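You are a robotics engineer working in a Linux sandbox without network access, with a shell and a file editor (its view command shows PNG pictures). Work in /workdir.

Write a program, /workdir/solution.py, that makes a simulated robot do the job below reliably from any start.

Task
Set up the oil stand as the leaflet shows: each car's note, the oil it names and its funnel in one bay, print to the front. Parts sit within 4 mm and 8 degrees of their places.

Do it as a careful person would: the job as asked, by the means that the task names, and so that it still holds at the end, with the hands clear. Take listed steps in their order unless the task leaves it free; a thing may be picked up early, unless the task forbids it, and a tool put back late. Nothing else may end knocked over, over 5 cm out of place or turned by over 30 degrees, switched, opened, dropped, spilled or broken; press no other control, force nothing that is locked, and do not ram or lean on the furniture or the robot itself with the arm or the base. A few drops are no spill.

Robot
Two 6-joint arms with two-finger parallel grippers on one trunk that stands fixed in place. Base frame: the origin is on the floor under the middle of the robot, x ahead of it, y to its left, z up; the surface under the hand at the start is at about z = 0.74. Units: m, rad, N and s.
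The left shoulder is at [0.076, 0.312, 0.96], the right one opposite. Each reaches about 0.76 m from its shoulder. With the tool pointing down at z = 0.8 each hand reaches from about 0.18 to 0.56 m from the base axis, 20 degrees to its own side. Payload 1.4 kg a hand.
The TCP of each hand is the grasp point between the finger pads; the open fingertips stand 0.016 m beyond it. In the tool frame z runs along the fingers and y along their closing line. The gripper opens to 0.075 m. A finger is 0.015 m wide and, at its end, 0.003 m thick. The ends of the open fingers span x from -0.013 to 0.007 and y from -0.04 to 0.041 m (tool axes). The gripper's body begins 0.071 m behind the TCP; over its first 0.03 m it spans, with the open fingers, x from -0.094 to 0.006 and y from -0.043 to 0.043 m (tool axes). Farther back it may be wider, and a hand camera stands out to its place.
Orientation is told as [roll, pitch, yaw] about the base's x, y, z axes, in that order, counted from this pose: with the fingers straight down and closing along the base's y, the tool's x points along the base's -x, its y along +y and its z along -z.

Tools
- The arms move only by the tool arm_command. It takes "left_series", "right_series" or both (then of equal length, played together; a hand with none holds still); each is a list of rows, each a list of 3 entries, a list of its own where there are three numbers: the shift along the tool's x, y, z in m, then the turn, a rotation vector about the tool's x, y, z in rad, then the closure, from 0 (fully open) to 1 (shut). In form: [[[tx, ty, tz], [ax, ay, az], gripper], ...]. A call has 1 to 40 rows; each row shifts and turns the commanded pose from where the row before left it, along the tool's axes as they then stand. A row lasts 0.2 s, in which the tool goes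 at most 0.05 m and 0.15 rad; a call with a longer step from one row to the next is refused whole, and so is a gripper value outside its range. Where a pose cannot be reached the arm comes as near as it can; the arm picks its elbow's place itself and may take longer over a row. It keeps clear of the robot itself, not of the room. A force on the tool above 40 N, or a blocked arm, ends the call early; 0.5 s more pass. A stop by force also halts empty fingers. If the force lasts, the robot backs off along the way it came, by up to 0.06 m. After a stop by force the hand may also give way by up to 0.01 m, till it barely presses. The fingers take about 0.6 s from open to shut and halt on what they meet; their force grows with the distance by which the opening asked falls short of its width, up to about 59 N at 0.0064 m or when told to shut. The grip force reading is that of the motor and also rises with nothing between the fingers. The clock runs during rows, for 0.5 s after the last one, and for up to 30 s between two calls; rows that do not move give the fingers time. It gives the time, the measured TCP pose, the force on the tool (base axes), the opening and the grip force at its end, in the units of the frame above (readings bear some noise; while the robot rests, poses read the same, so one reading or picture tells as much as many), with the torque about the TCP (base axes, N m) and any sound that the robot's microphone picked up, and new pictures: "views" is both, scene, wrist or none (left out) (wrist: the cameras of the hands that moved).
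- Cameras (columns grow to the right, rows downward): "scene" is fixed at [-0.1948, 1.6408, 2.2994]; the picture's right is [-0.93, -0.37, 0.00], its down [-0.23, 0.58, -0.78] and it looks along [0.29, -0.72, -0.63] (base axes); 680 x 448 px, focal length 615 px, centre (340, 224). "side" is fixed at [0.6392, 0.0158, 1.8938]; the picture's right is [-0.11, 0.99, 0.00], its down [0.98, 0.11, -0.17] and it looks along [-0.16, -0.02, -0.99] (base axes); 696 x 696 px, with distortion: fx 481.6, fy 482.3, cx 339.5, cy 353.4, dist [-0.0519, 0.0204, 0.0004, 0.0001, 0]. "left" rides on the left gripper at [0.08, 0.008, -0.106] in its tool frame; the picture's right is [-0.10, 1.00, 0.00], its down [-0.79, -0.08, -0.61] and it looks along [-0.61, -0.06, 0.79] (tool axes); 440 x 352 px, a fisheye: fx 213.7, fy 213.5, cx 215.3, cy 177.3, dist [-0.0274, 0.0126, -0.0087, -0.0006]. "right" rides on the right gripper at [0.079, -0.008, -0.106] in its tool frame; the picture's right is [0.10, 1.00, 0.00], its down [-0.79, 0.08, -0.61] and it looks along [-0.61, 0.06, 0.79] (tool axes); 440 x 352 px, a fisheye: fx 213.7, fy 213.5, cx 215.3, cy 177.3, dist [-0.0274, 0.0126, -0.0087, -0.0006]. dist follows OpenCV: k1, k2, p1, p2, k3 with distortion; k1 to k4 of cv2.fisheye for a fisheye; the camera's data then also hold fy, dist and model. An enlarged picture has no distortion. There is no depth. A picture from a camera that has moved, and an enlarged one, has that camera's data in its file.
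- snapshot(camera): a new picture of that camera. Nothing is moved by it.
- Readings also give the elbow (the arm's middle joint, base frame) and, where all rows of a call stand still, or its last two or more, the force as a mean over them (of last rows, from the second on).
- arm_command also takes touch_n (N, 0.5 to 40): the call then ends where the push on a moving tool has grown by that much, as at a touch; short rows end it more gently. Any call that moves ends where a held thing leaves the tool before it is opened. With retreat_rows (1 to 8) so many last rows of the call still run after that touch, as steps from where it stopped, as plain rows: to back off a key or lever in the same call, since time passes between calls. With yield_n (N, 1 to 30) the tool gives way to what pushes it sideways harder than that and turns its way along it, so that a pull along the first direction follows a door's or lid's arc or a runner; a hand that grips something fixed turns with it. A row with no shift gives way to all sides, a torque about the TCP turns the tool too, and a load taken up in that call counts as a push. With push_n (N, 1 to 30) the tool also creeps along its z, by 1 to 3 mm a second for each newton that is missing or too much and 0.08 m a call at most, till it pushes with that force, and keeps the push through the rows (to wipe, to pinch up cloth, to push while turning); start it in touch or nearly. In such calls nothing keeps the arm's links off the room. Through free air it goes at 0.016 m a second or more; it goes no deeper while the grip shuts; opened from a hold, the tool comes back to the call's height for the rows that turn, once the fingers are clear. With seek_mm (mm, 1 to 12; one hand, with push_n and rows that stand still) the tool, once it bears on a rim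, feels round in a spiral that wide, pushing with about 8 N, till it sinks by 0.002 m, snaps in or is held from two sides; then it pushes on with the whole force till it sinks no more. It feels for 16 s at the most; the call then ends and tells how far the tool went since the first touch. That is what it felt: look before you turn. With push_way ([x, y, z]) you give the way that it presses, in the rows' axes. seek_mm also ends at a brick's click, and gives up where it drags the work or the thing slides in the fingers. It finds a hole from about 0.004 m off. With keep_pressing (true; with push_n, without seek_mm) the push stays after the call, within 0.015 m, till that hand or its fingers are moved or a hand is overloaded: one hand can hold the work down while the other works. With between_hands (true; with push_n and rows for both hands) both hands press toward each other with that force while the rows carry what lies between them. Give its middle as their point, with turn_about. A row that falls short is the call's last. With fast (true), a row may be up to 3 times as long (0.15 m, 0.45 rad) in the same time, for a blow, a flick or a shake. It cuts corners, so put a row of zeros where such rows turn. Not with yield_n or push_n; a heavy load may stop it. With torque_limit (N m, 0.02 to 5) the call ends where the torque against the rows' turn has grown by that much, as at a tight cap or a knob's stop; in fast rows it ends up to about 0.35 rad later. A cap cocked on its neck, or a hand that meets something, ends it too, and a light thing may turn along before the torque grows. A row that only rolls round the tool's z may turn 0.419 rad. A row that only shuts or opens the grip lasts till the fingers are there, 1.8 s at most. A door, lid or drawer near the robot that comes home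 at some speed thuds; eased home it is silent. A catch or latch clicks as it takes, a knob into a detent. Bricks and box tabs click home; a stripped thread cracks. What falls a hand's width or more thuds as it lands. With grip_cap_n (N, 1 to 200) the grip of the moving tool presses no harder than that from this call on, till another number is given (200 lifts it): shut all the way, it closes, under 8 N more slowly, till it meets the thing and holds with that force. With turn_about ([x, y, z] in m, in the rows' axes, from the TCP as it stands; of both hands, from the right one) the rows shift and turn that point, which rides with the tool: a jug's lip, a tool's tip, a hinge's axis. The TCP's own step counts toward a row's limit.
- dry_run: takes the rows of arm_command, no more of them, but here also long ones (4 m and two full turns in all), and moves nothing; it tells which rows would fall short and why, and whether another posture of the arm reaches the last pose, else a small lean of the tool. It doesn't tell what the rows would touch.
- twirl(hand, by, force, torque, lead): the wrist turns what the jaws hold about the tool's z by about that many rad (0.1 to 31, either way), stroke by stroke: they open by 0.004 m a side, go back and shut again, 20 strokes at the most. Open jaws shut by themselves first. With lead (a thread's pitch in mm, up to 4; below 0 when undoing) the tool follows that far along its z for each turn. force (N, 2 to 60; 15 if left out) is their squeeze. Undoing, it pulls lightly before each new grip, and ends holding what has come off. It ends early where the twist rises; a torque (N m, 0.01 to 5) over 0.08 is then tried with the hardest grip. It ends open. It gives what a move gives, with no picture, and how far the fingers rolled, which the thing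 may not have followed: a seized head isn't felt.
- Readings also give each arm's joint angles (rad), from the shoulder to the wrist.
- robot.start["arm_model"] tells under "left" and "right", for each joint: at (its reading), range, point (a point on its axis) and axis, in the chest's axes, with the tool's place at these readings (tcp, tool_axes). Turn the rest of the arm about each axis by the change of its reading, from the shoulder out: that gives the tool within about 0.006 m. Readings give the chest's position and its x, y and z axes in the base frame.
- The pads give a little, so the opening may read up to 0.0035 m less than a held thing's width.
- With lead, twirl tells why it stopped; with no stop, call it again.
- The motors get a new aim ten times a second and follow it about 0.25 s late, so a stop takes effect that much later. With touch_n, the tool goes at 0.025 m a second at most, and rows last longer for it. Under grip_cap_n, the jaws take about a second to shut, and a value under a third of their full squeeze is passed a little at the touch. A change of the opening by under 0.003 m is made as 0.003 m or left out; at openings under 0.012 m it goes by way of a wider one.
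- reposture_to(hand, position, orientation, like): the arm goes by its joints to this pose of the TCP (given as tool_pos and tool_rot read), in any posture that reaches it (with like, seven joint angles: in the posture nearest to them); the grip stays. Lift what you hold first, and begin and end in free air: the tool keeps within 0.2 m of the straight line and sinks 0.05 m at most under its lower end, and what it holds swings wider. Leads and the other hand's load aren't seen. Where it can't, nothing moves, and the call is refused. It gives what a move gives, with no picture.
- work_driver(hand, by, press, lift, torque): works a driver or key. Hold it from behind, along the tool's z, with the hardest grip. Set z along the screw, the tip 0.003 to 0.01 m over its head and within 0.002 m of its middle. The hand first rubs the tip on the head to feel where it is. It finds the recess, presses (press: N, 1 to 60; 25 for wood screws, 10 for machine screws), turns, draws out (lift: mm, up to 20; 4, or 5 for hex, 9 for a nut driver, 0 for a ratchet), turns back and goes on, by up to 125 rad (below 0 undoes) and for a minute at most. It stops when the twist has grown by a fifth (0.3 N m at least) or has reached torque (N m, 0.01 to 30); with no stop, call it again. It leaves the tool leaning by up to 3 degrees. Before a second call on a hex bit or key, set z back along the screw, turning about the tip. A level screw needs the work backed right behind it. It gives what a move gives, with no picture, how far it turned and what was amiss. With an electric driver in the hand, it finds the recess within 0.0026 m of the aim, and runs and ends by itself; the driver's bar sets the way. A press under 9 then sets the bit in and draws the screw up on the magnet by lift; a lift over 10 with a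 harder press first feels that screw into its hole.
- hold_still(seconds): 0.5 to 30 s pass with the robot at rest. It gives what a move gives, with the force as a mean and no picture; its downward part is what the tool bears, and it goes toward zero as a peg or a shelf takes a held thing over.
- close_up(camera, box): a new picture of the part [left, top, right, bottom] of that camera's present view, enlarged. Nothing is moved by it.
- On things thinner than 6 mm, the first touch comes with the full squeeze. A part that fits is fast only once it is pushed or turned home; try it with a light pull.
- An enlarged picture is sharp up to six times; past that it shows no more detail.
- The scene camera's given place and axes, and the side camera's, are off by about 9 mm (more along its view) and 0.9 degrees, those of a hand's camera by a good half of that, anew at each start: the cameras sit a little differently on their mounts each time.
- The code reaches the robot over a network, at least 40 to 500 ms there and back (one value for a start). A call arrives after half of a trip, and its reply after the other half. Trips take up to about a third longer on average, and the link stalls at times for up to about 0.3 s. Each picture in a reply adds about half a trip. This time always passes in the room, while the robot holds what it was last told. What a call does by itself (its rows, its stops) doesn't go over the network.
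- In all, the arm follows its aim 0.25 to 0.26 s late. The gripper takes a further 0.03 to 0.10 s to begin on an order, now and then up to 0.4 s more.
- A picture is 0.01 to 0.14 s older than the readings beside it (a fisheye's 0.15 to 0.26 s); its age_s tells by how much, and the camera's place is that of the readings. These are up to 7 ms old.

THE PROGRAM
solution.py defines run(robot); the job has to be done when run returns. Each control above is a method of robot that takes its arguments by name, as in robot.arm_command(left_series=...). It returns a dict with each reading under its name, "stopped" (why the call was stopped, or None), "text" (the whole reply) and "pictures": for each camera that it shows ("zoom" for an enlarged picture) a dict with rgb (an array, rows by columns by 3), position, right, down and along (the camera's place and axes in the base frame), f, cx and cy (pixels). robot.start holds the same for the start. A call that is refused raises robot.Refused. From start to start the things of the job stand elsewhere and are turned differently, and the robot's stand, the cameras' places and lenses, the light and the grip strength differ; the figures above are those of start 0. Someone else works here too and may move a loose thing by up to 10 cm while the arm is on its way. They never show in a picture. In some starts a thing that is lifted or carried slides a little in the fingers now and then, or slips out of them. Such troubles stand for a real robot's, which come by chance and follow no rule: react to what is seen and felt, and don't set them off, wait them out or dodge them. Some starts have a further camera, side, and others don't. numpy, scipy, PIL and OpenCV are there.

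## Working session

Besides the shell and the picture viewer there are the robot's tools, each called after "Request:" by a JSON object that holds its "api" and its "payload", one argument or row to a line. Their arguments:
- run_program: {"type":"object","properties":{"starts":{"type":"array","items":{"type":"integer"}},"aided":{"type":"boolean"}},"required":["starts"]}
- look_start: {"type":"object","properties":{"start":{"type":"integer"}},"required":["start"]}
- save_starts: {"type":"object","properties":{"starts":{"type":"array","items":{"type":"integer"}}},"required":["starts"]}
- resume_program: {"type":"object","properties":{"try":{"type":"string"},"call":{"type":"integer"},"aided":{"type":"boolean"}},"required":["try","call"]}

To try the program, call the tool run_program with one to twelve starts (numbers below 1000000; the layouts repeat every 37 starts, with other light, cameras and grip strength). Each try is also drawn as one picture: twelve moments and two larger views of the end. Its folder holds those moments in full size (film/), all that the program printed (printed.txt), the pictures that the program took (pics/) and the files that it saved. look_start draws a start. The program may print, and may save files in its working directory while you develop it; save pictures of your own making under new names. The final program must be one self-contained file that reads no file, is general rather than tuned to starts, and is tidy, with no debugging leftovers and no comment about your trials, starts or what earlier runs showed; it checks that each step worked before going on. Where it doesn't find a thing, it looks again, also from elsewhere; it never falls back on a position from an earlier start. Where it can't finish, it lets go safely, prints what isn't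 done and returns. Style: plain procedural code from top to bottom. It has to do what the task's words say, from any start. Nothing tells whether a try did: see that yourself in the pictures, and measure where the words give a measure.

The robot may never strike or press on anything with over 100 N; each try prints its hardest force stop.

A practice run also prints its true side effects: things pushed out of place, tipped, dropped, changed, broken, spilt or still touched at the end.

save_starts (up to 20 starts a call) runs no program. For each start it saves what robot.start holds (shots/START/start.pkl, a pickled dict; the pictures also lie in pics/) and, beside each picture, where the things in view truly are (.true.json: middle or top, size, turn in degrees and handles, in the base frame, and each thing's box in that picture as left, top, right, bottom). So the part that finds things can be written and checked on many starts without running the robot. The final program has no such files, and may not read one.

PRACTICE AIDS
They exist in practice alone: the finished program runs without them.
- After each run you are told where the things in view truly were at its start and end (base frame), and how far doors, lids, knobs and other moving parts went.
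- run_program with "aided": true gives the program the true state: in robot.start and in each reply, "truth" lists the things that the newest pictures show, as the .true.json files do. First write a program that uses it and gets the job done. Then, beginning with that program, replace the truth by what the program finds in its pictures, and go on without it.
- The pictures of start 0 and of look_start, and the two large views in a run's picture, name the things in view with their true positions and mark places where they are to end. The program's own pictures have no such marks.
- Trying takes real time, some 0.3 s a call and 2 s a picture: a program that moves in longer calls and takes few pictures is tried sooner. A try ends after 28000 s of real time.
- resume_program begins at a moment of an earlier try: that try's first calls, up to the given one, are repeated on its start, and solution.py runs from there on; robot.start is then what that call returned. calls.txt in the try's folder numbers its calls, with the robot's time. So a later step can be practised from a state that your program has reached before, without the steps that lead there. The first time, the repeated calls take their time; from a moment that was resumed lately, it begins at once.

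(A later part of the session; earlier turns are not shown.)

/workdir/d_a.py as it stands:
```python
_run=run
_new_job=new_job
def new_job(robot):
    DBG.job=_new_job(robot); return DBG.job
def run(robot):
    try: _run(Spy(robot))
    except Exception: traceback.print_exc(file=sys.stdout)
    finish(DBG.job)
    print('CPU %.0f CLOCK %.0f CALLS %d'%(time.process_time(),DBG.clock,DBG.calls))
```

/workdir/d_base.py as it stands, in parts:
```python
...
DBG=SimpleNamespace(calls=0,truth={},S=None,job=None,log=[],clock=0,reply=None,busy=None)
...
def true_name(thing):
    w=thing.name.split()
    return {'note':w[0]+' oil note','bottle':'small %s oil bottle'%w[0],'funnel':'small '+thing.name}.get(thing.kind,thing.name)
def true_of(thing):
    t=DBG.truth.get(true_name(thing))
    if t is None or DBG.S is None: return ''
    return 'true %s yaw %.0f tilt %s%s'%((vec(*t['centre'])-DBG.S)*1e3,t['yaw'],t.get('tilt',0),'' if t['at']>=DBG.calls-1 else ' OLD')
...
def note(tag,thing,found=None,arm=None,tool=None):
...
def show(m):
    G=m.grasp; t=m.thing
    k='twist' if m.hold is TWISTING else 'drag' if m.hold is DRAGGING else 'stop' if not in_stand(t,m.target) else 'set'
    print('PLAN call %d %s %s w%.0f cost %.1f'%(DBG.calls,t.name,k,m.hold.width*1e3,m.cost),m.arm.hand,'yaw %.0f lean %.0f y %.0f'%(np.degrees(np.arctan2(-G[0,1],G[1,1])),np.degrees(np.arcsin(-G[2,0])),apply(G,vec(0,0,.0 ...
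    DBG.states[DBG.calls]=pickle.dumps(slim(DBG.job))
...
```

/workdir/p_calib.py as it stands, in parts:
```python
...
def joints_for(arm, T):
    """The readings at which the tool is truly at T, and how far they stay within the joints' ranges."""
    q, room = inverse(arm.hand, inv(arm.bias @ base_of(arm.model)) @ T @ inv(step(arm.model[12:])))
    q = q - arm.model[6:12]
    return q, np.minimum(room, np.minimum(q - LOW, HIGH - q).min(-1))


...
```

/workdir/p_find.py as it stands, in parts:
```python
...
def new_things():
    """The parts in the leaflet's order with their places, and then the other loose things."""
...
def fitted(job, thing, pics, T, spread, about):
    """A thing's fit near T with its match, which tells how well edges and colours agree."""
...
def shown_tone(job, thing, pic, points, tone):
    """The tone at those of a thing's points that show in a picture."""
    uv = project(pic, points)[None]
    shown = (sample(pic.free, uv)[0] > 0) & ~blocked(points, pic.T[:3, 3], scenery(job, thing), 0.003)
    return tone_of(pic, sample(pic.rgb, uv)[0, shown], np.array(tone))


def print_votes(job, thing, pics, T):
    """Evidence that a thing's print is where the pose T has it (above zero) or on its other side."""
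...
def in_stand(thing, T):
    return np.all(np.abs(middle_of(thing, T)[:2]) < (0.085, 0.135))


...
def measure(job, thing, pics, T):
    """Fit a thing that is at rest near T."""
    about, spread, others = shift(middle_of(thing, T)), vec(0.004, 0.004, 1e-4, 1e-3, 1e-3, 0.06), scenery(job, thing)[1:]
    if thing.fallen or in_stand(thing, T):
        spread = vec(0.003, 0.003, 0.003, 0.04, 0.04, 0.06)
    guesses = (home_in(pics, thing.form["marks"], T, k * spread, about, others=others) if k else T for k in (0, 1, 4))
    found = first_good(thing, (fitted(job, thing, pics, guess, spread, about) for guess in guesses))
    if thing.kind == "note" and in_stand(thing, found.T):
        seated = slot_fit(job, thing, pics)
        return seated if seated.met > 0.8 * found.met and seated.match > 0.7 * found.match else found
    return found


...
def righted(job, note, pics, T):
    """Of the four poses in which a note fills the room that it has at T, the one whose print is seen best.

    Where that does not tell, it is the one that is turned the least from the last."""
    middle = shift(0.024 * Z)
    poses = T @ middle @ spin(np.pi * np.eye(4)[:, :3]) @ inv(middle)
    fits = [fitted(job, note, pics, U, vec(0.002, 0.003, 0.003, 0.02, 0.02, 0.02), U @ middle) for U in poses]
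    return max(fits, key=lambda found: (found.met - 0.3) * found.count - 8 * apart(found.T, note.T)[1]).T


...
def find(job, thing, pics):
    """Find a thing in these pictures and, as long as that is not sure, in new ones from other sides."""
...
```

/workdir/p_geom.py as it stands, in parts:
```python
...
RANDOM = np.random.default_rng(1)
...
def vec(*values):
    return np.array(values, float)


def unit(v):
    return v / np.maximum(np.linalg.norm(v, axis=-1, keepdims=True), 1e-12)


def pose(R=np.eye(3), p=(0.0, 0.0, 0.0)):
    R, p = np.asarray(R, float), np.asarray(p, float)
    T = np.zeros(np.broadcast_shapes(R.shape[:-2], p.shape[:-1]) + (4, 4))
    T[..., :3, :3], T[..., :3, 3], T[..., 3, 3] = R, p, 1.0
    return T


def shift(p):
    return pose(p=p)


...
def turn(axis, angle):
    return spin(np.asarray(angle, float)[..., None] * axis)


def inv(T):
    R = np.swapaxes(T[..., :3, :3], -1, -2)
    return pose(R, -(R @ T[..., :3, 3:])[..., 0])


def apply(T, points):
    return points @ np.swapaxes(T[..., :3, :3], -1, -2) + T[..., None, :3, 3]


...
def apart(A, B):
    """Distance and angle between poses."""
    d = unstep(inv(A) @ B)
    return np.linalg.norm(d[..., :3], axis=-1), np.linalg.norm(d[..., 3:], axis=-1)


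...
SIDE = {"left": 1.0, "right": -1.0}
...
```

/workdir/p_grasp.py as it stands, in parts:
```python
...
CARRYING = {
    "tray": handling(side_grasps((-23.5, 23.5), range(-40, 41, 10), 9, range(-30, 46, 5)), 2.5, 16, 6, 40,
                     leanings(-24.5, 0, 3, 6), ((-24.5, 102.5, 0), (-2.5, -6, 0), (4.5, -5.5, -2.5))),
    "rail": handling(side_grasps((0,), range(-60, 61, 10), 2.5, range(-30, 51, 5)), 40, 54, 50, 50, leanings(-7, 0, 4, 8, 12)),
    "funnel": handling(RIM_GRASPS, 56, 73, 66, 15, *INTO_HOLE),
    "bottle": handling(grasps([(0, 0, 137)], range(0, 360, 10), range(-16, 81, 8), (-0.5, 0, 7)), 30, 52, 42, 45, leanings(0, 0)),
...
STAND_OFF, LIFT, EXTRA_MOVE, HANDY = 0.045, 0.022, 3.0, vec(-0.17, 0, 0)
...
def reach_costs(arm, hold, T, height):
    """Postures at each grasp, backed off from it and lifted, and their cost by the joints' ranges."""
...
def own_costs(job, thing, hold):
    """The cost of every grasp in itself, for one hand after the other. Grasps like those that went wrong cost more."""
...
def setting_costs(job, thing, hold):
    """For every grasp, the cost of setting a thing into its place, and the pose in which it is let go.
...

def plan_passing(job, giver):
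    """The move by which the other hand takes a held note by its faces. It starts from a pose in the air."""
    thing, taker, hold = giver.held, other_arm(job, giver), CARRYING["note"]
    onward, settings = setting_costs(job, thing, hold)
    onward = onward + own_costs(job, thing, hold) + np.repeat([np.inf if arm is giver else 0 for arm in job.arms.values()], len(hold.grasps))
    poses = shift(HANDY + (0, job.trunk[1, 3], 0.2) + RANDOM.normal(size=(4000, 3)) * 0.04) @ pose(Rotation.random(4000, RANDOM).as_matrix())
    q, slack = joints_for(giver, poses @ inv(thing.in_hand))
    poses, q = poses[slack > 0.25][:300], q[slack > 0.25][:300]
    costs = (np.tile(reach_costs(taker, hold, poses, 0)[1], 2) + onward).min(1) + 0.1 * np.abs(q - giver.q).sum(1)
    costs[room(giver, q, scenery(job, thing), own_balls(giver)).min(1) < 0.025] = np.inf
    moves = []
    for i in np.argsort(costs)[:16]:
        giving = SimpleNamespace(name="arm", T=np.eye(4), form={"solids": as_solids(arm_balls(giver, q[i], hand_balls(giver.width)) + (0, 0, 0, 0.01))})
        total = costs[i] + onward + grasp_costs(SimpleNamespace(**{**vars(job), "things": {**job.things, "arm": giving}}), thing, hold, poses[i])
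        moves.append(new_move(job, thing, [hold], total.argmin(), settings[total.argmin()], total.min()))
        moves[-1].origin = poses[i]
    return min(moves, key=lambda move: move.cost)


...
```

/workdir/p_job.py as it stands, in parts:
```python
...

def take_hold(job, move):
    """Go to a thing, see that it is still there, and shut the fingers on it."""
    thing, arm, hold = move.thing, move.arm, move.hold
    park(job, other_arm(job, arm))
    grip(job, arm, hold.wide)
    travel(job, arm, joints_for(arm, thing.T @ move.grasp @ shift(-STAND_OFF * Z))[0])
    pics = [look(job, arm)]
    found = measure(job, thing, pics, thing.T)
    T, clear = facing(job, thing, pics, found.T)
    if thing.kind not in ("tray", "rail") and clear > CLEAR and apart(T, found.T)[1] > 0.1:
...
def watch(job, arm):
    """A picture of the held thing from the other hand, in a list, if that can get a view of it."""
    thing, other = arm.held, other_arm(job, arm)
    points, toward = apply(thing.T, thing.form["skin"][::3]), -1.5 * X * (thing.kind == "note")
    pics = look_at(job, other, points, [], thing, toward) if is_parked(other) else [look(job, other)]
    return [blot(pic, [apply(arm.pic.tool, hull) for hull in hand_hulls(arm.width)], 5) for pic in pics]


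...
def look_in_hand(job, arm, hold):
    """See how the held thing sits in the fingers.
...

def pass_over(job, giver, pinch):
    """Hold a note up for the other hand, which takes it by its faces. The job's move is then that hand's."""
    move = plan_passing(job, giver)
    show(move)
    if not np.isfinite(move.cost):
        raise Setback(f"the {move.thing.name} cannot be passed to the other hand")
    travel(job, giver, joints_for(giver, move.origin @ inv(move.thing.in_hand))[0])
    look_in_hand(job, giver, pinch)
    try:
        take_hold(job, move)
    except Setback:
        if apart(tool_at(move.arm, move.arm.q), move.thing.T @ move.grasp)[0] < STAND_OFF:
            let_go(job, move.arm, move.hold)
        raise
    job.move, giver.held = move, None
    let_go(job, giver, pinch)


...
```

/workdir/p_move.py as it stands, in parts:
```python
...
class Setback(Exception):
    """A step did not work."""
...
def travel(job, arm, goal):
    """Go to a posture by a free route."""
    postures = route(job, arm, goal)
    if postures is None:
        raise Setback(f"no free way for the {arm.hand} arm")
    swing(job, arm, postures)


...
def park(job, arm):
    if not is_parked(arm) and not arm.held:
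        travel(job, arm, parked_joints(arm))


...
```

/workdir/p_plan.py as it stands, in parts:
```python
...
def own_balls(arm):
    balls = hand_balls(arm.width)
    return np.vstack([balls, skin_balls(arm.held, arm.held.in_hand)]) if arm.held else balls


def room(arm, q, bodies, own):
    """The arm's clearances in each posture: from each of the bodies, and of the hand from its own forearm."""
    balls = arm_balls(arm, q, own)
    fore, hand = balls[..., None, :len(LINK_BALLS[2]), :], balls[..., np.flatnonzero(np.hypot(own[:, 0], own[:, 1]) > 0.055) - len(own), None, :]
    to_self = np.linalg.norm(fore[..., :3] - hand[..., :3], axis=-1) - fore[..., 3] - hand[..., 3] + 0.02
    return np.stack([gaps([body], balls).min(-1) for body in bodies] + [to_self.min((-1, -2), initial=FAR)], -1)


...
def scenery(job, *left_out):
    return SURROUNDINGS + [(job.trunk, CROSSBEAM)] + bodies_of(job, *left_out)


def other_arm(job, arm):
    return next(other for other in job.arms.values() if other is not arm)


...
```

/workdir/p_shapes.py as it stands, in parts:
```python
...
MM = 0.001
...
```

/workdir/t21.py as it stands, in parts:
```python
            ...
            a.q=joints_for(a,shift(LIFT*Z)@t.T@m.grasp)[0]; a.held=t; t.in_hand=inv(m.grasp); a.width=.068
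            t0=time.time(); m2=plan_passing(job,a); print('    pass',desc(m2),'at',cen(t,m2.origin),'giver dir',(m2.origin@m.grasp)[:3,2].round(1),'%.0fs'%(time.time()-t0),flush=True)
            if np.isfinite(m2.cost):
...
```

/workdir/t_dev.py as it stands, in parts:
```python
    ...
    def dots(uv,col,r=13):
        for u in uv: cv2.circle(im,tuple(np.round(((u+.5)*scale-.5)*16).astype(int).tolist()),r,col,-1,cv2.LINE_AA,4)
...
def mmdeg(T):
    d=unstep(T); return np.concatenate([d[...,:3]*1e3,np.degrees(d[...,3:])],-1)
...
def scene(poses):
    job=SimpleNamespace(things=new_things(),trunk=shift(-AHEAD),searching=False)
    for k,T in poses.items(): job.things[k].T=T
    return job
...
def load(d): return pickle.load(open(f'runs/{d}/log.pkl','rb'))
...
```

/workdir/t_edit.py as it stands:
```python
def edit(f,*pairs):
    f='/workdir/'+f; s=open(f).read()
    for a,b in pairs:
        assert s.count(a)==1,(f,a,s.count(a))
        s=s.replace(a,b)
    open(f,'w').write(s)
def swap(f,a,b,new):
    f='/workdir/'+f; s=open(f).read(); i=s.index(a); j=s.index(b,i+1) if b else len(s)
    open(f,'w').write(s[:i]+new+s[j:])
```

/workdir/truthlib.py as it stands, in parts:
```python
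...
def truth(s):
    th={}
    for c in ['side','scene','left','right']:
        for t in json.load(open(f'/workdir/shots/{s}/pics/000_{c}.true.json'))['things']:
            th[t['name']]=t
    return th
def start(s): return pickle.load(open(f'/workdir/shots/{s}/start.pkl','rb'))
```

View /workdir/v/a.png

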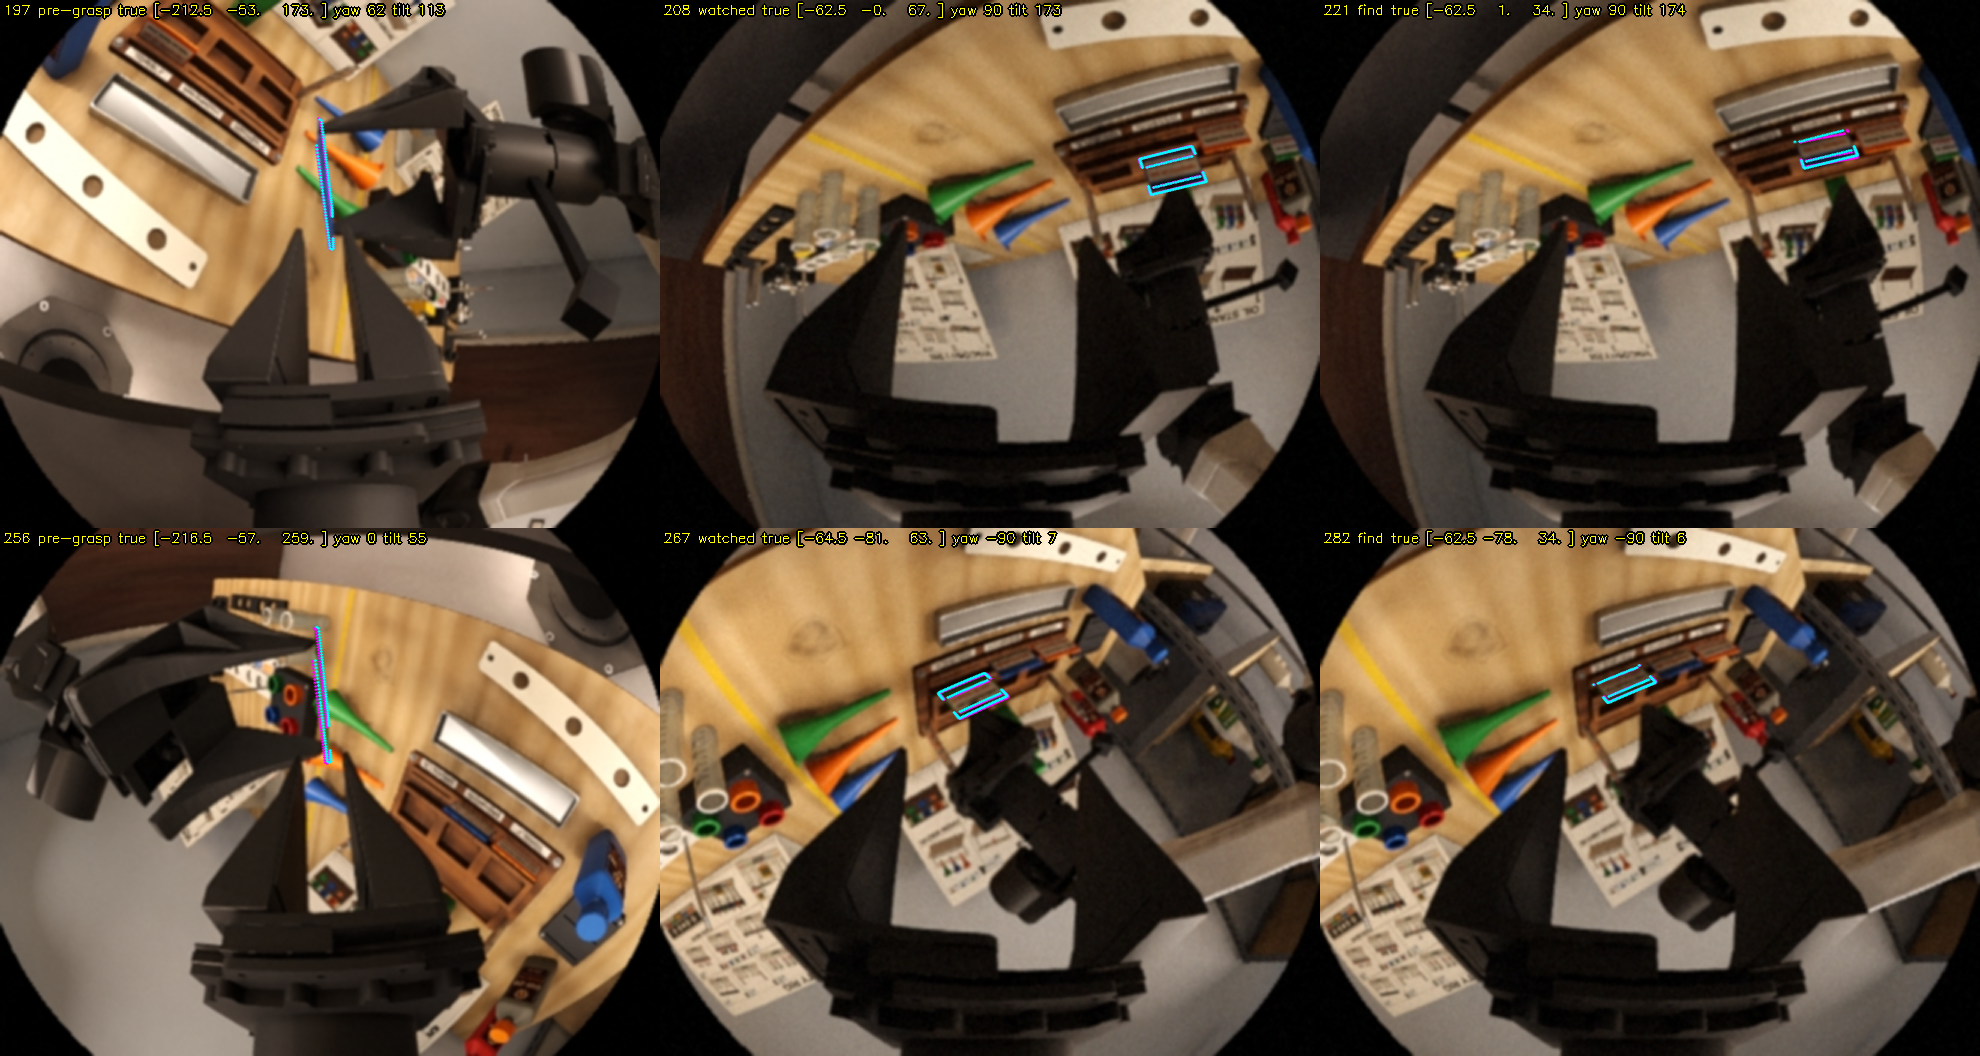

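```bash
cd /workdir && cat > t22.py <<'EOF'
def head_votes(job,note,pics,T):
    votes=0
    for pic in pics:
        foot,head=(apply(T,dots([-1],np.linspace(-24,24,13),[z])*MM) for z in (10.2,37.8))
        facing=-unit(pic.T[:3,3]-head.mean(0))@T[:3,0]
        tones=[shown_tone(job,note,pic,p,note.form['marks'][0,3]) for p in (foot,head)]
        if facing>0.25 and min(map(len,tones))>4: votes+=facing*np.clip(np.median(tones[0])-np.median(tones[1]),-1,1)
    return votes
mid=shift(.024*Z); F=mid@turn(X,np.pi)@inv(mid)
for d in sys.argv[1:]:
    for tag,nm,T,T0,pic,poses,tr in load(d):
        if 'note' not in nm or tag not in('watched','find','pre-grasp'): continue
        job=scene(poses); t=job.things[nm]
        fac=-unit(pic.T[:3,3]-T[:3,3])@T[:3,0]
        if fac<0.25 or T[2,3]<0.02 and T[2,2]>.9: continue
        out=''
        for U in (T,T@F):
            f=fitted(job,t,[pic],U,vec(.002,.003,.003,.02,.02,.02),U@mid)
            out+=' | met %.2f n %3d key %4.0f head %5.2f'%(f.met,f.count,(f.met-.3)*f.count,head_votes(job,t,[pic],f.T))
        print(d[:11],pic.n,tag[:4],nm[:4],'fac %.2f dist %.2f'%(fac,np.linalg.norm(pic.T[:3,3]-T[:3,3])),out,tr[tr.find('yaw'):])
EOF
./mk t22.py 036_start9 036_start41 035_start52 | cut -c1-175
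```

```text
036_start9 39 watc oran fac 0.53 dist 0.52  | met 0.68 n 134 key   51 head  0.54 | met 0.56 n 134 key   35 head -0.53 yaw -90 tilt 7
036_start9 64 watc oran fac 0.46 dist 0.44  | met 0.54 n 134 key   32 head  0.52 | met 0.43 n 134 key   17 head  0.17 yaw -91 tilt 13
036_start9 67 watc oran fac 0.42 dist 0.45  | met 0.55 n 134 key   33 head  0.47 | met 0.45 n 134 key   20 head  0.48 yaw -92 tilt 17
036_start9 208 watc blue fac 0.82 dist 0.39  | met 0.71 n 134 key   55 head -0.57 | met 0.74 n 134 key   60 head  0.67 yaw 90 tilt 173
036_start9 211 watc blue fac 0.80 dist 0.40  | met 0.56 n 134 key   34 head  0.85 | met 0.65 n 134 key   46 head  0.64 yaw 89 tilt 170
036_start9 240 find gree fac 0.80 dist 0.31  | met 0.84 n  98 key   53 head  0.74 | met 0.64 n 105 key   35 head -0.77 yaw -53 tilt 90
036_start9 243 find gree fac 0.98 dist 0.34  | met 0.94 n 132 key   85 head  0.98 | met 0.73 n 132 key   57 head -0.98 yaw -53 tilt 90
036_start9 247 pre- gree fac 0.66 dist 0.15  | met 0.76 n 120 key   55 head  0.00 | met 0.60 n 119 key   36 head -0.62 yaw -53 tilt 90
036_start9 267 watc gree fac 0.69 dist 0.41  | met 0.77 n 134 key   63 head  0.73 | met 0.63 n 134 key   44 head -0.71 yaw -90 tilt 7
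036_start9 272 watc gree fac 0.69 dist 0.41  | met 0.76 n 134 key   61 head  0.72 | met 0.58 n 134 key   37 head -0.69 yaw -91 tilt 11
036_start41 43 watc oran fac 0.42 dist 0.36  | met 0.74 n 134 key   59 head  0.45 | met 0.63 n 134 key   45 head -0.43 yaw -90 tilt 7
036_start41 82 watc oran fac 0.47 dist 0.42  | met 0.64 n 134 key   46 head  0.54 | met 0.47 n 134 key   23 head -0.01 yaw -90 tilt 7
036_start41 85 watc oran fac 0.45 dist 0.42  | met 0.57 n 134 key   36 head  0.49 | met 0.47 n 134 key   23 head -0.05 yaw -89 tilt 11
036_start41 94 watc oran fac 0.47 dist 0.42  | met 0.60 n 134 key   41 head  0.53 | met 0.46 n 134 key   22 head -0.18 yaw -90 tilt 7
036_start41 97 watc oran fac 0.45 dist 0.42  | met 0.58 n 134 key   37 head  0.49 | met 0.47 n 134 key   22 head -0.45 yaw -89 tilt 10
036_start41 135 find blue fac 0.37 dist 0.30  | met 0.43 n 109 key   15 head -0.16 | met 0.39 n 104 key   10 head  0.39 yaw -80 tilt 33
036_start41 148 watc blue fac 0.65 dist 0.26  | met 0.76 n 134 key   62 head  0.71 | met 0.59 n 134 key   39 head -0.66 yaw -90 tilt 7
036_start41 154 watc blue fac 0.65 dist 0.27  | met 0.64 n 134 key   46 head  0.71 | met 0.55 n 134 key   33 head -0.68 yaw -90 tilt 11
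036_start41 244 watc gree fac 0.50 dist 0.45  | met 0.68 n 134 key   51 head  0.58 | met 0.40 n 134 key   14 head  0.38 yaw -90 tilt 7
036_start41 248 watc gree fac 0.52 dist 0.45  | met 0.67 n 134 key   50 head  0.57 | met 0.53 n 134 key   30 head -0.54 yaw -89 tilt 11
035_start52 385 watc oran fac 0.75 dist 0.29  | met 0.74 n 134 key   60 head  0.82 | met 0.57 n 134 key   36 head -0.78 yaw -90 tilt 7
035_start52 391 watc oran fac 0.70 dist 0.29  | met 0.76 n 134 key   61 head  0.74 | met 0.59 n 134 key   39 head -0.71 yaw -91 tilt 13
035_start52 418 find blue fac 0.69 dist 0.23  | met 0.88 n 134 key   77 head  0.49 | met 0.72 n 134 key   57 head -0.52 yaw -93 tilt 90
035_start52 420 find blue fac 0.85 dist 0.30  | met 0.95 n 134 key   87 head  0.77 | met 0.71 n 134 key   55 head -0.76 yaw -93 tilt 90
035_start52 423 pre- blue fac 0.46 dist 0.18  | met 0.59 n 117 key   34 head  0.08 | met 0.49 n 116 key   23 head -0.10 yaw -93 tilt 90
035_start52 431 find blue fac 0.45 dist 0.17  | met 0.59 n 117 key   34 head  0.07 | met 0.50 n 116 key   23 head -0.07 yaw -93 tilt 90
035_start52 433 find blue fac 0.88 dist 0.17  | met 0.94 n 133 key   85 head  0.84 | met 0.70 n 134 key   54 head -0.87 yaw -93 tilt 90
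035_start52 437 pre- blue fac 0.93 dist 0.18  | met 0.93 n 132 key   84 head  0.92 | met 0.68 n 132 key   50 head -0.93 yaw -93 tilt 90
035_start52 455 find blue fac 0.94 dist 0.19  | met 0.96 n 120 key   79 head  0.00 | met 0.68 n 120 key   46 head  0.00 yaw 60 tilt 90
035_start52 458 find blue fac 0.87 dist 0.21  | met 0.97 n 121 key   81 head  0.90 | met 0.74 n 125 key   55 head -0.88 yaw 60 tilt 90
035_start52 461 pre- blue fac 0.98 dist 0.19  | met 0.97 n 132 key   88 head  1.00 | met 0.73 n 132 key   57 head -0.99 yaw 60 tilt 90
035_start52 471 watc blue fac 0.32 dist 0.32  | met 0.46 n 128 key   20 head  0.29 | met 0.39 n 129 key   12 head -0.27 yaw -90 tilt 7
035_start52 477 watc blue fac 0.32 dist 0.32  | met 0.49 n 102 key   19 head  0.15 | met 0.42 n 103 key   13 head -0.13 yaw -92 tilt 10
035_start52 489 watc blue fac 0.43 dist 0.31  | met 0.40 n 134 key   13 head  0.44 | met 0.35 n 134 key    6 head -0.43 yaw -91 tilt 20
035_start52 492 watc blue fac 0.35 dist 0.32  | met 0.53 n  97 key   22 head  0.21 | met 0.45 n 100 key   15 head -0.20 yaw -92 tilt 10
035_start52 504 watc blue fac 0.37 dist 0.30  | met 0.61 n  83 key   25 head  0.30 | met 0.51 n  93 key   19 head -0.21 yaw -92 tilt 10
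035_start52 510 watc blue fac 0.33 dist 0.31  | met 0.66 n  77 key   28 head  0.17 | met 0.54 n  82 key   20 head -0.16 yaw -90 tilt 10
035_start52 538 find blue fac 0.99 dist 0.17  | met 0.98 n 132 key   89 head  0.94 | met 0.73 n 132 key   56 head -0.98 yaw 60 tilt 90
035_start52 541 pre- blue fac 0.97 dist 0.20  | met 0.96 n 132 key   87 head  1.00 | met 0.73 n 132 key   56 head -0.98 yaw 60 tilt 90
035_start52 551 watc blue fac 0.51 dist 0.34  | met 0.51 n 134 key   28 head  0.53 | met 0.35 n 134 key    6 head -0.52 yaw -89 tilt 6
035_start52 555 watc blue fac 0.53 dist 0.34  | met 0.50 n 126 key   25 head  0.54 | met 0.36 n 126 key    8 head -0.53 yaw -90 tilt 10
035_start52 580 watc gree fac 0.72 dist 0.37  | met 0.76 n 134 key   62 head  0.76 | met 0.62 n 134 key   42 head -0.73 yaw -90 tilt 7
035_start52 586 watc gree fac 0.72 dist 0.38  | met 0.79 n 134 key   65 head  0.75 | met 0.65 n 134 key   47 head -0.73 yaw -90 tilt 11
035_start52 650 find blue fac 0.99 dist 0.24  | met 0.73 n  80 key   34 head  0.00 | met 0.49 n  80 key   15 head  0.00 yaw -91 tilt 36
035_start52 660 pre- blue fac 0.94 dist 0.17  | met 0.87 n  93 key   53 head  0.85 | met 0.51 n  93 key   20 head -0.91 yaw -91 tilt 36
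035_start52 668 find blue fac 0.94 dist 0.18  | met 0.87 n  91 key   52 head  0.87 | met 0.52 n  91 key   20 head -0.92 yaw -91 tilt 36
035_start52 670 find blue fac 0.69 dist 0.31  | met 0.94 n 113 key   73 head  0.75 | met 0.66 n 101 key   37 head -0.71 yaw -91 tilt 36
035_start52 674 pre- blue fac 0.94 dist 0.17  | met 0.88 n  93 key   54 head  0.86 | met 0.56 n 101 key   26 head -0.90 yaw -91 tilt 36
035_start52 682 find blue fac 0.94 dist 0.18  | met 0.89 n  97 key   57 head  0.86 | met 0.54 n  97 key   24 head -0.91 yaw -91 tilt 35
035_start52 685 find blue fac 0.77 dist 0.28  | met 0.91 n  76 key   47 head  0.83 | met 0.48 n  71 key   13 head -0.79 yaw -91 tilt 35
035_start52 688 pre- blue fac 0.99 dist 0.18  | met 0.88 n  97 key   56 head  0.95 | met 0.56 n  97 key   26 head -0.98 yaw -91 tilt 35
035_start52 698 find blue fac 1.00 dist 0.17  | met 0.17 n 132 key  -18 head -0.97 | met 0.18 n 132 key  -15 head  0.99 yaw 98 tilt 101
035_start52 700 find blue fac 0.70 dist 0.48  | met 0.92 n 121 key   76 head  0.61 | met 0.72 n 118 key   49 head -0.58 yaw 98 tilt 101
035_start52 703 find blue fac 0.79 dist 0.27  | met 0.89 n 134 key   79 head  0.82 | met 0.58 n 101 key   28 head -0.80 yaw 98 tilt 101
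035_start52 706 pre- blue fac 0.66 dist 0.20  | met 0.83 n 134 key   71 head  0.76 | met 0.62 n 134 key   43 head -0.68 yaw 98 tilt 101
035_start52 717 find blue fac 0.65 dist 0.22  | met 0.90 n 134 key   81 head  0.75 | met 0.71 n 134 key   54 head -0.69 yaw 62 tilt 90
035_start52 720 find blue fac 0.56 dist 0.30  | met 0.98 n  88 key   60 head  0.00 | met 0.71 n 108 key   45 head -0.54 yaw 62 tilt 90
035_start52 723 find blue fac 0.84 dist 0.20  | met 0.94 n 117 key   74 head  0.87 | met 0.67 n 109 key   40 head  0.00 yaw 62 tilt 90
035_start52 728 pre- blue fac 0.93 dist 0.19  | met 0.17 n 114 key  -15 head -0.98 | met 0.27 n 115 key   -4 head  0.95 yaw 62 tilt 90
035_start52 730 find blue fac 0.93 dist 0.19  | met 0.17 n 114 key  -15 head -0.97 | met 0.28 n 113 key   -2 head  0.95 yaw 62 tilt 90
035_start52 732 find blue fac 0.65 dist 0.38  | met 0.98 n 122 key   83 head  0.00 | met 0.74 n 109 key   48 head  0.00 yaw 62 tilt 90
035_start52 735 find blue fac 0.72 dist 0.30  | met 0.92 n  87 key   54 head  0.00 | met 0.58 n  91 key   25 head  0.75 yaw 62 tilt 90
035_start52 737 find blue fac 0.75 dist 0.33  | met 0.96 n  93 key   61 head  0.75 | met 0.74 n 122 key   53 head  0.00 yaw 62 tilt 90
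035_start52 742 pre- blue fac 0.96 dist 0.19  | met 0.97 n 132 key   88 head  1.00 | met 0.73 n 132 key   57 head -0.98 yaw 62 tilt 90
035_start52 770 watc blue fac 0.37 dist 0.34  | met 0.34 n 134 key    5 head -0.04 | met 0.35 n 134 key    7 head  0.01 yaw -91 tilt 20
035_start52 819 find blue fac 0.99 dist 0.18  | met 0.97 n 132 key   89 head  0.94 | met 0.73 n 132 key   57 head -0.98 yaw 61 tilt 90
035_start52 822 pre- blue fac 0.97 dist 0.20  | met 0.96 n 132 key   87 head  1.00 | met 0.72 n 132 key   56 head -0.98 yaw 61 tilt 90
035_start52 834 watc blue fac 0.43 dist 0.38  | met 0.37 n 127 key    9 head  0.08 | met 0.35 n 127 key    6 head -0.08 yaw -89 tilt 5
035_start52 837 watc blue fac 0.41 dist 0.39  | met 0.48 n 123 key   22 head  0.25 | met 0.42 n 121 key   14 head -0.24 yaw -91 tilt 9
035_start52 847 watc blue fac 0.49 dist 0.37  | met 0.54 n 134 key   32 head  0.49 | met 0.41 n 134 key   15 head -0.48 yaw -91 tilt 20
035_start52 852 watc blue fac 0.42 dist 0.39  | met 0.48 n 123 key   22 head -0.04 | met 0.46 n 121 key   20 head  0.04 yaw -91 tilt 9
035_start52 861 watc blue fac 0.46 dist 0.37  | met 0.42 n 134 key   16 head  0.46 | met 0.43 n 134 key   17 head -0.44 yaw -91 tilt 11
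035_start52 867 watc blue fac 0.42 dist 0.39  | met 0.47 n 125 key   21 head -0.09 | met 0.45 n 125 key   18 head  0.04 yaw -91 tilt 9
035_start52 897 find blue fac 1.00 dist 0.18  | met 0.97 n 132 key   88 head  0.96 | met 0.72 n 132 key   56 head -0.99 yaw 60 tilt 90
035_start52 900 pre- blue fac 0.98 dist 0.19  | met 0.97 n 132 key   88 head  1.00 | met 0.73 n 132 key   56 head -0.99 yaw 60 tilt 90
035_start52 909 watc blue fac 0.78 dist 0.27  | met 0.54 n 132 key   32 head  0.81 | met 0.39 n 131 key   12 head -0.79 yaw -90 tilt 6
035_start52 912 watc blue fac 0.72 dist 0.28  | met 0.48 n 134 key   24 head  0.74 | met 0.39 n 134 key   12 head -0.72 yaw -90 tilt 9
035_start52 925 watc blue fac 0.79 dist 0.27  | met 0.55 n 134 key   33 head  0.81 | met 0.39 n 134 key   11 head -0.79 yaw -90 tilt 17
035_start52 931 watc blue fac 0.73 dist 0.28  | met 0.37 n 134 key   10 head  0.18 | met 0.39 n 134 key   12 head -0.18 yaw -92 tilt 9
035_start52 942 watc blue fac 0.77 dist 0.26  | met 0.53 n 108 key   24 head  0.78 | met 0.37 n 110 key    7 head -0.77 yaw -90 tilt 10
035_start52 948 watc blue fac 0.72 dist 0.28  | met 0.34 n 132 key    5 head  0.23 | met 0.32 n 132 key    3 head -0.25 yaw -90 tilt 10
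035_start52 978 find blue fac 0.99 dist 0.18  | met 0.97 n 132 key   89 head  0.94 | met 0.73 n 132 key   57 head -0.98 yaw 59 tilt 90
035_start52 981 pre- blue fac 0.97 dist 0.20  | met 0.97 n 132 key   88 head  1.00 | met 0.75 n 132 key   59 head -0.98 yaw 59 tilt 90
035_start52 1029 watc gree fac 0.53 dist 0.43  | met 0.74 n 134 key   59 head  0.36 | met 0.56 n 134 key   35 head -0.11 yaw -90 tilt 7
035_start52 1032 watc gree fac 0.52 dist 0.43  | met 0.71 n 134 key   55 head  0.01 | met 0.58 n 134 key   38 head  0.17 yaw -90 tilt 9
035_start52 1041 watc gree fac 0.55 dist 0.42  | met 0.71 n 134 key   55 head  0.60 | met 0.50 n 134 key   27 head -0.10 yaw -89 tilt 11
035_start52 1046 watc gree fac 0.52 dist 0.44  | met 0.68 n 134 key   51 head  0.05 | met 0.55 n 134 key   33 head  0.16 yaw -89 tilt 11
```

```bash
cd /workdir && cp p_*.py bak/ && cat t_edit.py && cat > t4e.py <<'EOF'
from t_edit import *
edit('p_find.py',
 ("found.count - 8 * apart(found.T, note.T)[1]).T","found.count - 2 * apart(found.T, note.T)[1]).T"),
 ('''    if thing.kind == "note" and in_stand(thing, found.T):
        seated''','''    if thing.kind == "note" and in_stand(thing, found.T) and apart(found.T, thing.goal)[1] < 0.5:
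        seated'''))
edit('p_job.py',
 ('''-1.5 * X * (thing.kind == "note")''','''-1.5 * thing.T[:3, 0] * (thing.kind == "note")'''))
swap('p_job.py','def pass_over','    try:\n        take_hold(job, move)','''def hold_up(job, giver, pinch):
    """Hold a note up until the other hand has read which way up it is. Gives the move by which that hand takes it."""
    thing = giver.held
    for _ in range(4):
        move = plan_passing(job, giver)
        show(move)
        if not np.isfinite(move.cost):
            break
        park(job, move.arm)
        travel(job, giver, joints_for(giver, move.origin @ inv(thing.in_hand))[0])
        look_in_hand(job, giver, pinch)
        pics = watch(job, giver)
        T = righted(job, thing, pics, thing.T)
        print('READ', mmdeg(inv(thing.T) @ T), print_votes(job, thing, pics, T), true_of(thing))
        if apart(T, thing.T)[1] > 1:
            thing.T, thing.in_hand = T, inv(giver.pic.tool) @ T
        elif print_votes(job, thing, pics, T) > 0.3:
            return move
    raise Setback(f"the {thing.name} cannot be passed to the other hand")


def pass_over(job, giver, pinch):
    """Pass a note to the other hand, which takes it by its faces. The job's move is then that hand's."""
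    move = hold_up(job, giver, pinch)
''')
edit('p_grasp.py',
 ('''.min(1) + 0.1 * np.abs(q - giver.q).sum(1)
''','''.min(1) + 0.1 * np.abs(q - giver.q).sum(1)
    costs += 3 * np.maximum(poses[:, :3, 0] @ unit(Z + SIDE[taker.hand] * Y) + 0.7, 0)
'''))
EOF
python t4e.py && sed -i "s/giver dir',(m2.origin@m.grasp)\[:3,2\].round(1)/giver dir',(m2.origin@m.grasp)[:3,2].round(1),'print',-m2.origin[:3,0].round(1)/" t21.py && (timeout 560 ./mk t21.py 3 16 > /tmp/o1 2>&1 &) ; timeout 560 ./mk t21.py 2 16; sleep 5; cat /tmp/o1
```

```text
def edit(f,*pairs):
    f='/workdir/'+f; s=open(f).read()
    for a,b in pairs:
        assert s.count(a)==1,(f,a,s.count(a))
        s=s.replace(a,b)
    open(f,'w').write(s)
def swap(f,a,b,new):
    f='/workdir/'+f; s=open(f).read(); i=s.index(a); j=s.index(b,i+1) if b else len(s)
    open(f,'w').write(s[:i]+new+s[j:])
note at [-140.3  185.     1. ] gap 23 x [-0. -0.  1.] z [0.8 0.5 0. ]
    w68 l 3.9 dir [ 0.2  0.1 -1. ] -> [-60.  78.  34.] up 1.0 0s
    pass w2 r 6.2 dir [ 0.5  0.3 -0.8] -> [-63.  78.  34.] up 1.0 at [-221.3   17.7  242.3] giver dir [-0.2 -0.9 -0.2] print [-0.1 -0.9 -0.4] 10s
    routes 1 2 0s
note at [-145.   130.1    1. ] gap 28 x [ 0. -0.  1.] z [-0.9 -0.4  0. ]
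    w68 l 3.9 dir [ 0.3  0.1 -0.9] -> [-60.  78.  34.] up 1.0 1s
    pass w2 r 5.5 dir [ 0.5  0.2 -0.8] -> [-63.  78.  34.] up 1.0 at [-199.2  -30.3  251.6] giver dir [ 0.2 -0.9 -0.5] print [-0.1 -1.  -0.3] 17s
    routes 1 2 0s
note at [-170.    51.4    1. ] gap 30 x [-0. -0. -1.] z [-0.5 -0.9  0. ]
    w68 r 3.9 dir [ 0.2  0.3 -0.9] -> [-60.  78.  34.] up 1.0 1s
    pass w2 l 6.0 dir [ 0.9 -0.3 -0.1] -> [-63.  78.  34.] up 1.0 at [-188.7   24.   208.2] giver dir [ 0.3  0.1 -1. ] print [-0.  -0.3  0.9] 8s
    routes 1 None 30s
note at [-179.1  -29.3    1. ] gap 30 x [-0.  0.  1.] z [ 0.7 -0.7  0. ]
    w68 l 3.9 dir [ 0.3 -0.2 -0.9] -> [-60.  78.  34.] up 1.0 1s
    pass w2 r 7.6 dir [ 0.3  0.5 -0.8] -> [-63.  78.  34.] up 1.0 at [-206.4  -42.   160.7] giver dir [-0.4 -0.9 -0.3] print [-0.2 -0.8 -0.6] 9s
    routes 1 1 0s
note at [-152.6  180.4    1. ] gap 30 x [0. 0. 1.] z [-0.9 -0.5  0. ]
    w68 l 3.9 dir [ 0.2  0.1 -1. ] -> [-60.  78.  34.] up 1.0 0s
    pass w2 r 4.8 dir [ 0.4 -0.  -0.9] -> [-63.  78.  34.] up 1.0 at [-206.5   13.8  202. ] giver dir [ 0.  -1.  -0.2] print [-0.2 -1.  -0.1] 12s
    routes 2 2 0s
note at [-181.2   51.6    1. ] gap 30 x [-0.  0. -1.] z [-1.   0.1  0. ]
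    w68 l 4.0 dir [ 0.2 -0.  -1. ] -> [-60.  78.  34.] up 1.0 0s
    pass w2 r 6.5 dir [ 0.9  0.3 -0.3] -> [-63.  78.  34.] up 1.0 at [-187.1   49.7  173.1] giver dir [ 0.1 -0.6 -0.8] print [-0.   0.7  0.7] 17s
    routes 1 2 1s
note at [-140.3    9.9    1. ] gap 18 x [ 0. -0. -1.] z [ 0.8 -0.6  0. ]
    w68 l 3.9 dir [ 0.3 -0.2 -0.9] -> [-60.  78.  34.] up 1.0 1s
    pass w2 r 4.8 dir [ 0.1  1.  -0.2] -> [-63.  78.  34.] up 1.0 at [-156.8   62.5  144. ] giver dir [ 0.1 -0.5 -0.9] print [0.1 0.2 1. ] 5s
    routes 1 2 0s
note at [-140.4  159.6    1. ] gap 23 x [0. 0. 1.] z [-0.2 -1.   0. ]
    w68 l 3.9 dir [-0.  -0.3 -1. ] -> [-60.  78.  34.] up 1.0 1s
    pass w2 r 7.5 dir [ 0.8  0.5 -0.4] -> [-63.  78.  34.] up 1.0 at [-289.5  -36.5  287.4] giver dir [-0.2 -0.6 -0.7] print [ 0.  -0.6 -0.8] 5s
    routes 1 4 4s
note at [-156.3  190.5    1. ] gap 30 x [0. 0. 1.] z [-0.5 -0.8  0. ]
    w68 l 4.0 dir [ 0.1  0.2 -1. ] -> [-60.  78.  34.] up 1.0 1s
    pass w2 r 5.2 dir [ 0.9 -0.  -0.5] -> [-63.  78.  34.] up 1.0 at [-184.    52.8  183.4] giver dir [ 0.1 -1.  -0.3] print [-0.1 -1.  -0.3] 12s
    routes 2 2 0s
note at [-141.6  204.9    1. ] gap 24 x [-0.  0. -1.] z [-0.2  1.   0. ]
    w68 l 3.9 dir [ 0.  -0.3 -1. ] -> [-60.  78.  34.] up 1.0 0s
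    pass w2 r 6.6 dir [-0.2  0.8 -0.6] -> [-63.  78.  34.] up 1.0 at [-139.   -82.6  183.5] giver dir [ 0.9  0.3 -0.3] print [-1.  -0.2  0.1] 11s
    routes 2 1 0s
```

```bash
cd /workdir && cat > t4e.py <<'EOF'
from t_edit import *
swap('p_job.py','def hold_up','    try:\n        take_hold(job, move)','''def read_note(job, arm, hold):
    """Show the print of a note that lay on its face to the other hand, to tell its head from its foot."""
    thing, other = arm.held, other_arm(job, arm)
    poses, costs = poses_in_air(job, arm)
    costs += 4 * poses[:, :3, 0] @ unit(2 * Z + SIDE[other.hand] * Y)
    travel(job, arm, joints_for(arm, poses[costs.argmin()] @ inv(thing.in_hand))[0])
    look_in_hand(job, arm, hold)
    pics = []
    while len(pics) < 3 and abs(print_votes(job, thing, pics, thing.T)) < 0.8:
        park(job, other)
        pics += watch(job, arm) or [arm.pic]
    print('READ', len(pics), mmdeg(inv(thing.T) @ righted(job, thing, pics, thing.T)), print_votes(job, thing, pics, thing.T), true_of(thing))
    thing.T = righted(job, thing, pics, thing.T)
    thing.in_hand = inv(arm.pic.tool) @ thing.T
    park(job, other)


def pass_over(job, giver, pinch):
    """Hold a note up for the other hand, which takes it by its faces. The job's move is then that hand's."""
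    if giver.held.in_hand[2, 0] < 0:
        read_note(job, giver, pinch)
    move = plan_passing(job, giver)
    show(move)
    if not np.isfinite(move.cost):
        raise Setback(f"the {move.thing.name} cannot be passed to the other hand")
    travel(job, giver, joints_for(giver, move.origin @ inv(move.thing.in_hand))[0])
    look_in_hand(job, giver, pinch)
''')
swap('p_grasp.py','def plan_passing','    moves = []\n    for i in np.argsort(costs)[:16]','''def poses_in_air(job, arm):
    """Poses between the arms at which the held thing can be held up, and a cost for each."""
    middles = HANDY + (0, job.trunk[1, 3], 0.2) + RANDOM.normal(size=(6000, 3)) * 0.04
    poses = pose(Rotation.random(6000, RANDOM).as_matrix(), middles)
    q, slack = joints_for(arm, poses @ inv(arm.held.in_hand))
    poses, q = poses[slack > 0.25], q[slack > 0.25]
    free = room(arm, q, scenery(job, arm.held), own_balls(arm)).min(1) > 0.025
    return poses, np.where(free, 0.1 * np.abs(q - arm.q).sum(1), np.inf)


def plan_passing(job, giver):
    """The move by which the other hand takes a held note by its faces. It starts from a pose in the air."""
    thing, taker, hold = giver.held, other_arm(job, giver), CARRYING["note"]
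    onward, settings = setting_costs(job, thing, hold)
    onward = onward + own_costs(job, thing, hold) + np.repeat([np.inf if arm is giver else 0 for arm in job.arms.values()], len(hold.grasps))
    poses, costs = poses_in_air(job, giver)
    q = joints_for(giver, poses @ inv(thing.in_hand))[0]
    costs += (np.tile(reach_costs(taker, hold, poses, 0)[1], 2) + onward).min(1)
''')
EOF
python t4e.py && python - <<'EOF'
s=open('/workdir/t21.py').read()
s=s.replace("            t0=time.time(); m2=","            P,c=poses_in_air(job,a); c+=4*P[:,:3,0]@unit(2*Z+SIDE[other_arm(job,a).hand]*Y); print('    unread',t.in_hand[2,0]<0,len(P),'print',-P[c.argmin(),:3,0],cen(t,P[c.argmin()]))\n            t0=time.time(); m2=")
open('/workdir/t21.py','w').write(s)
EOF
(timeout 560 ./mk t21.py 3 16 > /tmp/o1 2>&1 &) ; timeout 560 ./mk t21.py 2 16; sleep 5; cat /tmp/o1
```

```text
note at [-140.3  185.     1. ] gap 23 x [-0. -0.  1.] z [0.8 0.5 0. ]
    w68 l 3.9 dir [ 0.2  0.1 -1. ] -> [-60.  78.  34.] up 1.0 1s
    unread True 611 print [-0.25 -0.97 -0.04] [-156.    18.   161.2]
    pass w2 r 5.0 dir [ 0.1  0.8 -0.6] -> [-63.  78.  34.] up 1.0 at [-209.1   23.9  155.9] giver dir [-0.5 -0.6 -0.6] print [-0.3 -0.5 -0.8] 18s
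    routes 1 1 0s
note at [-145.   130.1    1. ] gap 28 x [ 0. -0.  1.] z [-0.9 -0.4  0. ]
    w68 l 3.9 dir [ 0.3  0.1 -0.9] -> [-60.  78.  34.] up 1.0 1s
    unread True 564 print [-0.44 -0.9  -0.01] [-174.5   24.8  219.7]
    pass w2 r 4.0 dir [ 0.6 -0.  -0.8] -> [-63.  78.  34.] up 1.0 at [-182.1  -28.9  213.3] giver dir [-0.2 -0.8 -0.5] print [-0.5 -0.8 -0.4] 12s
    routes 1 2 0s
note at [-170.    51.4    1. ] gap 30 x [-0. -0. -1.] z [-0.5 -0.9  0. ]
    w68 r 3.9 dir [ 0.2  0.3 -0.9] -> [-60.  78.  34.] up 1.0 0s
    unread False 525 print [-0.13  0.38  0.91] [-210.8  -74.2  195.1]
    pass w2 l 3.9 dir [ 0.8 -0.3 -0.6] -> [-63.  78.  34.] up 1.0 at [-76.1 -49.9 250.6] giver dir [-0.   0.6 -0.8] print [ 0.1 -0.8  0.6] 19s
    routes 1 1 0s
note at [-179.1  -29.3    1. ] gap 30 x [-0.  0.  1.] z [ 0.7 -0.7  0. ]
    w68 l 3.9 dir [ 0.3 -0.2 -0.9] -> [-60.  78.  34.] up 1.0 1s
    unread True 625 print [-0.36 -0.93  0.05] [-178.6  -43.9  244.1]
    pass w2 r 4.8 dir [-0.2  0.9 -0.4] -> [-63.  78.  34.] up 1.0 at [-172.3  -94.   174.9] giver dir [ 0.9 -0.3 -0.3] print [ 1.   0.  -0.3] 15s
    routes 1 1 0s
note at [-152.6  180.4    1. ] gap 30 x [0. 0. 1.] z [-0.9 -0.5  0. ]
    w68 l 3.9 dir [ 0.2  0.1 -1. ] -> [-60.  78.  34.] up 1.0 1s
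    unread True 541 print [-0.38 -0.92  0.  ] [-174.4  -51.9  264.7]
    pass w2 r 4.1 dir [ 0.6  0.2 -0.8] -> [-63.  78.  34.] up 1.0 at [-220.2   57.   191.1] giver dir [-0.  -0.9 -0.5] print [-0.2 -0.9 -0.4] 13s
    routes 1 2 0s
note at [-181.2   51.6    1. ] gap 30 x [-0.  0. -1.] z [-1.   0.1  0. ]
    w68 l 4.0 dir [ 0.2 -0.  -1. ] -> [-60.  78.  34.] up 1.0 1s
    unread False 560 print [-0.18 -0.31  0.93] [-191.7   55.3  124.7]
    pass w2 r 4.3 dir [ 0.3  0.5 -0.8] -> [-63.  78.  34.] up 1.0 at [-163.4   83.1  194.2] giver dir [-0.3 -0.6 -0.7] print [0.3 0.7 0.6] 29s
    routes 1 1 0s
note at [-140.3    9.9    1. ] gap 18 x [ 0. -0. -1.] z [ 0.8 -0.6  0. ]
    w68 l 3.9 dir [ 0.3 -0.2 -0.9] -> [-60.  78.  34.] up 1.0 1s
    unread False 610 print [ 0.05 -0.24  0.97] [-184.2   46.7  178.6]
    pass w2 r 3.9 dir [-0.1  0.8 -0.7] -> [-63.  78.  34.] up 1.0 at [-211.8   10.   181.9] giver dir [ 0.1 -0.8 -0.5] print [0.1 0.7 0.7] 8s
    routes 1 1 0s
note at [-140.4  159.6    1. ] gap 23 x [0. 0. 1.] z [-0.2 -1.   0. ]
    w68 l 3.9 dir [-0.  -0.3 -1. ] -> [-60.  78.  34.] up 1.0 1s
    unread True 717 print [-0.22 -0.98  0.02] [-168.5  -44.   293.6]
    pass w2 r 4.6 dir [-0.2  0.8 -0.5] -> [-63.  78.  34.] up 1.0 at [-234.    47.6  171. ] giver dir [-0.6 -0.7 -0.5] print [-0.5 -0.5 -0.7] 13s
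    routes 1 2 0s
note at [-156.3  190.5    1. ] gap 30 x [0. 0. 1.] z [-0.5 -0.8  0. ]
    w68 l 4.0 dir [ 0.1  0.2 -1. ] -> [-60.  78.  34.] up 1.0 1s
```

```bash
cd /workdir && python - <<'EOF'
s=open('d_drop.py').read()
s=s[:s.index('def run(robot)')]
s+='''
_run2=run
_righted=righted
def righted(job,note,pics,T):
    T=_righted(job,note,pics,T)
    tr=DBG.truth.get(true_name(note))
    if T[2,0]>0.6 and T[2,3]<0.06 and not getattr(note,'spoilt',False) and not any(a.held for a in job.arms.values()):
        m=shift(.024*Z); note.spoilt=True; T=T@m@turn(X,np.pi)@inv(m); note.T=T; print('   STOP forced flip',DBG.calls)
    return T
def run(robot):
    rng=np.random.default_rng(int(robot.start['left_tool_pos'][0]*1e4+robot.start['right_tool_pos'][0]*1e7))
    for t in new_things().values():
        if t.goal is not None and rng.random()<ODDS[t.kind]: DROP[t.name]=[int(rng.integers(*ROWS[t.kind]))]
    print('PLAN drops',DROP)
    _run2(robot)
DROP={}
ODDS=dict(tray=.25,rail=.25,funnel=.7,bottle=.35,note=.35)
ROWS=dict(tray=(6,30),rail=(6,34),funnel=(6,60),bottle=(6,36),note=(8,24))
'''
open('d_drop2.py','w').write(s)
EOF
./mk sol d_base.py d_a.py d_drop2.py
```

```text
(no output)
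```

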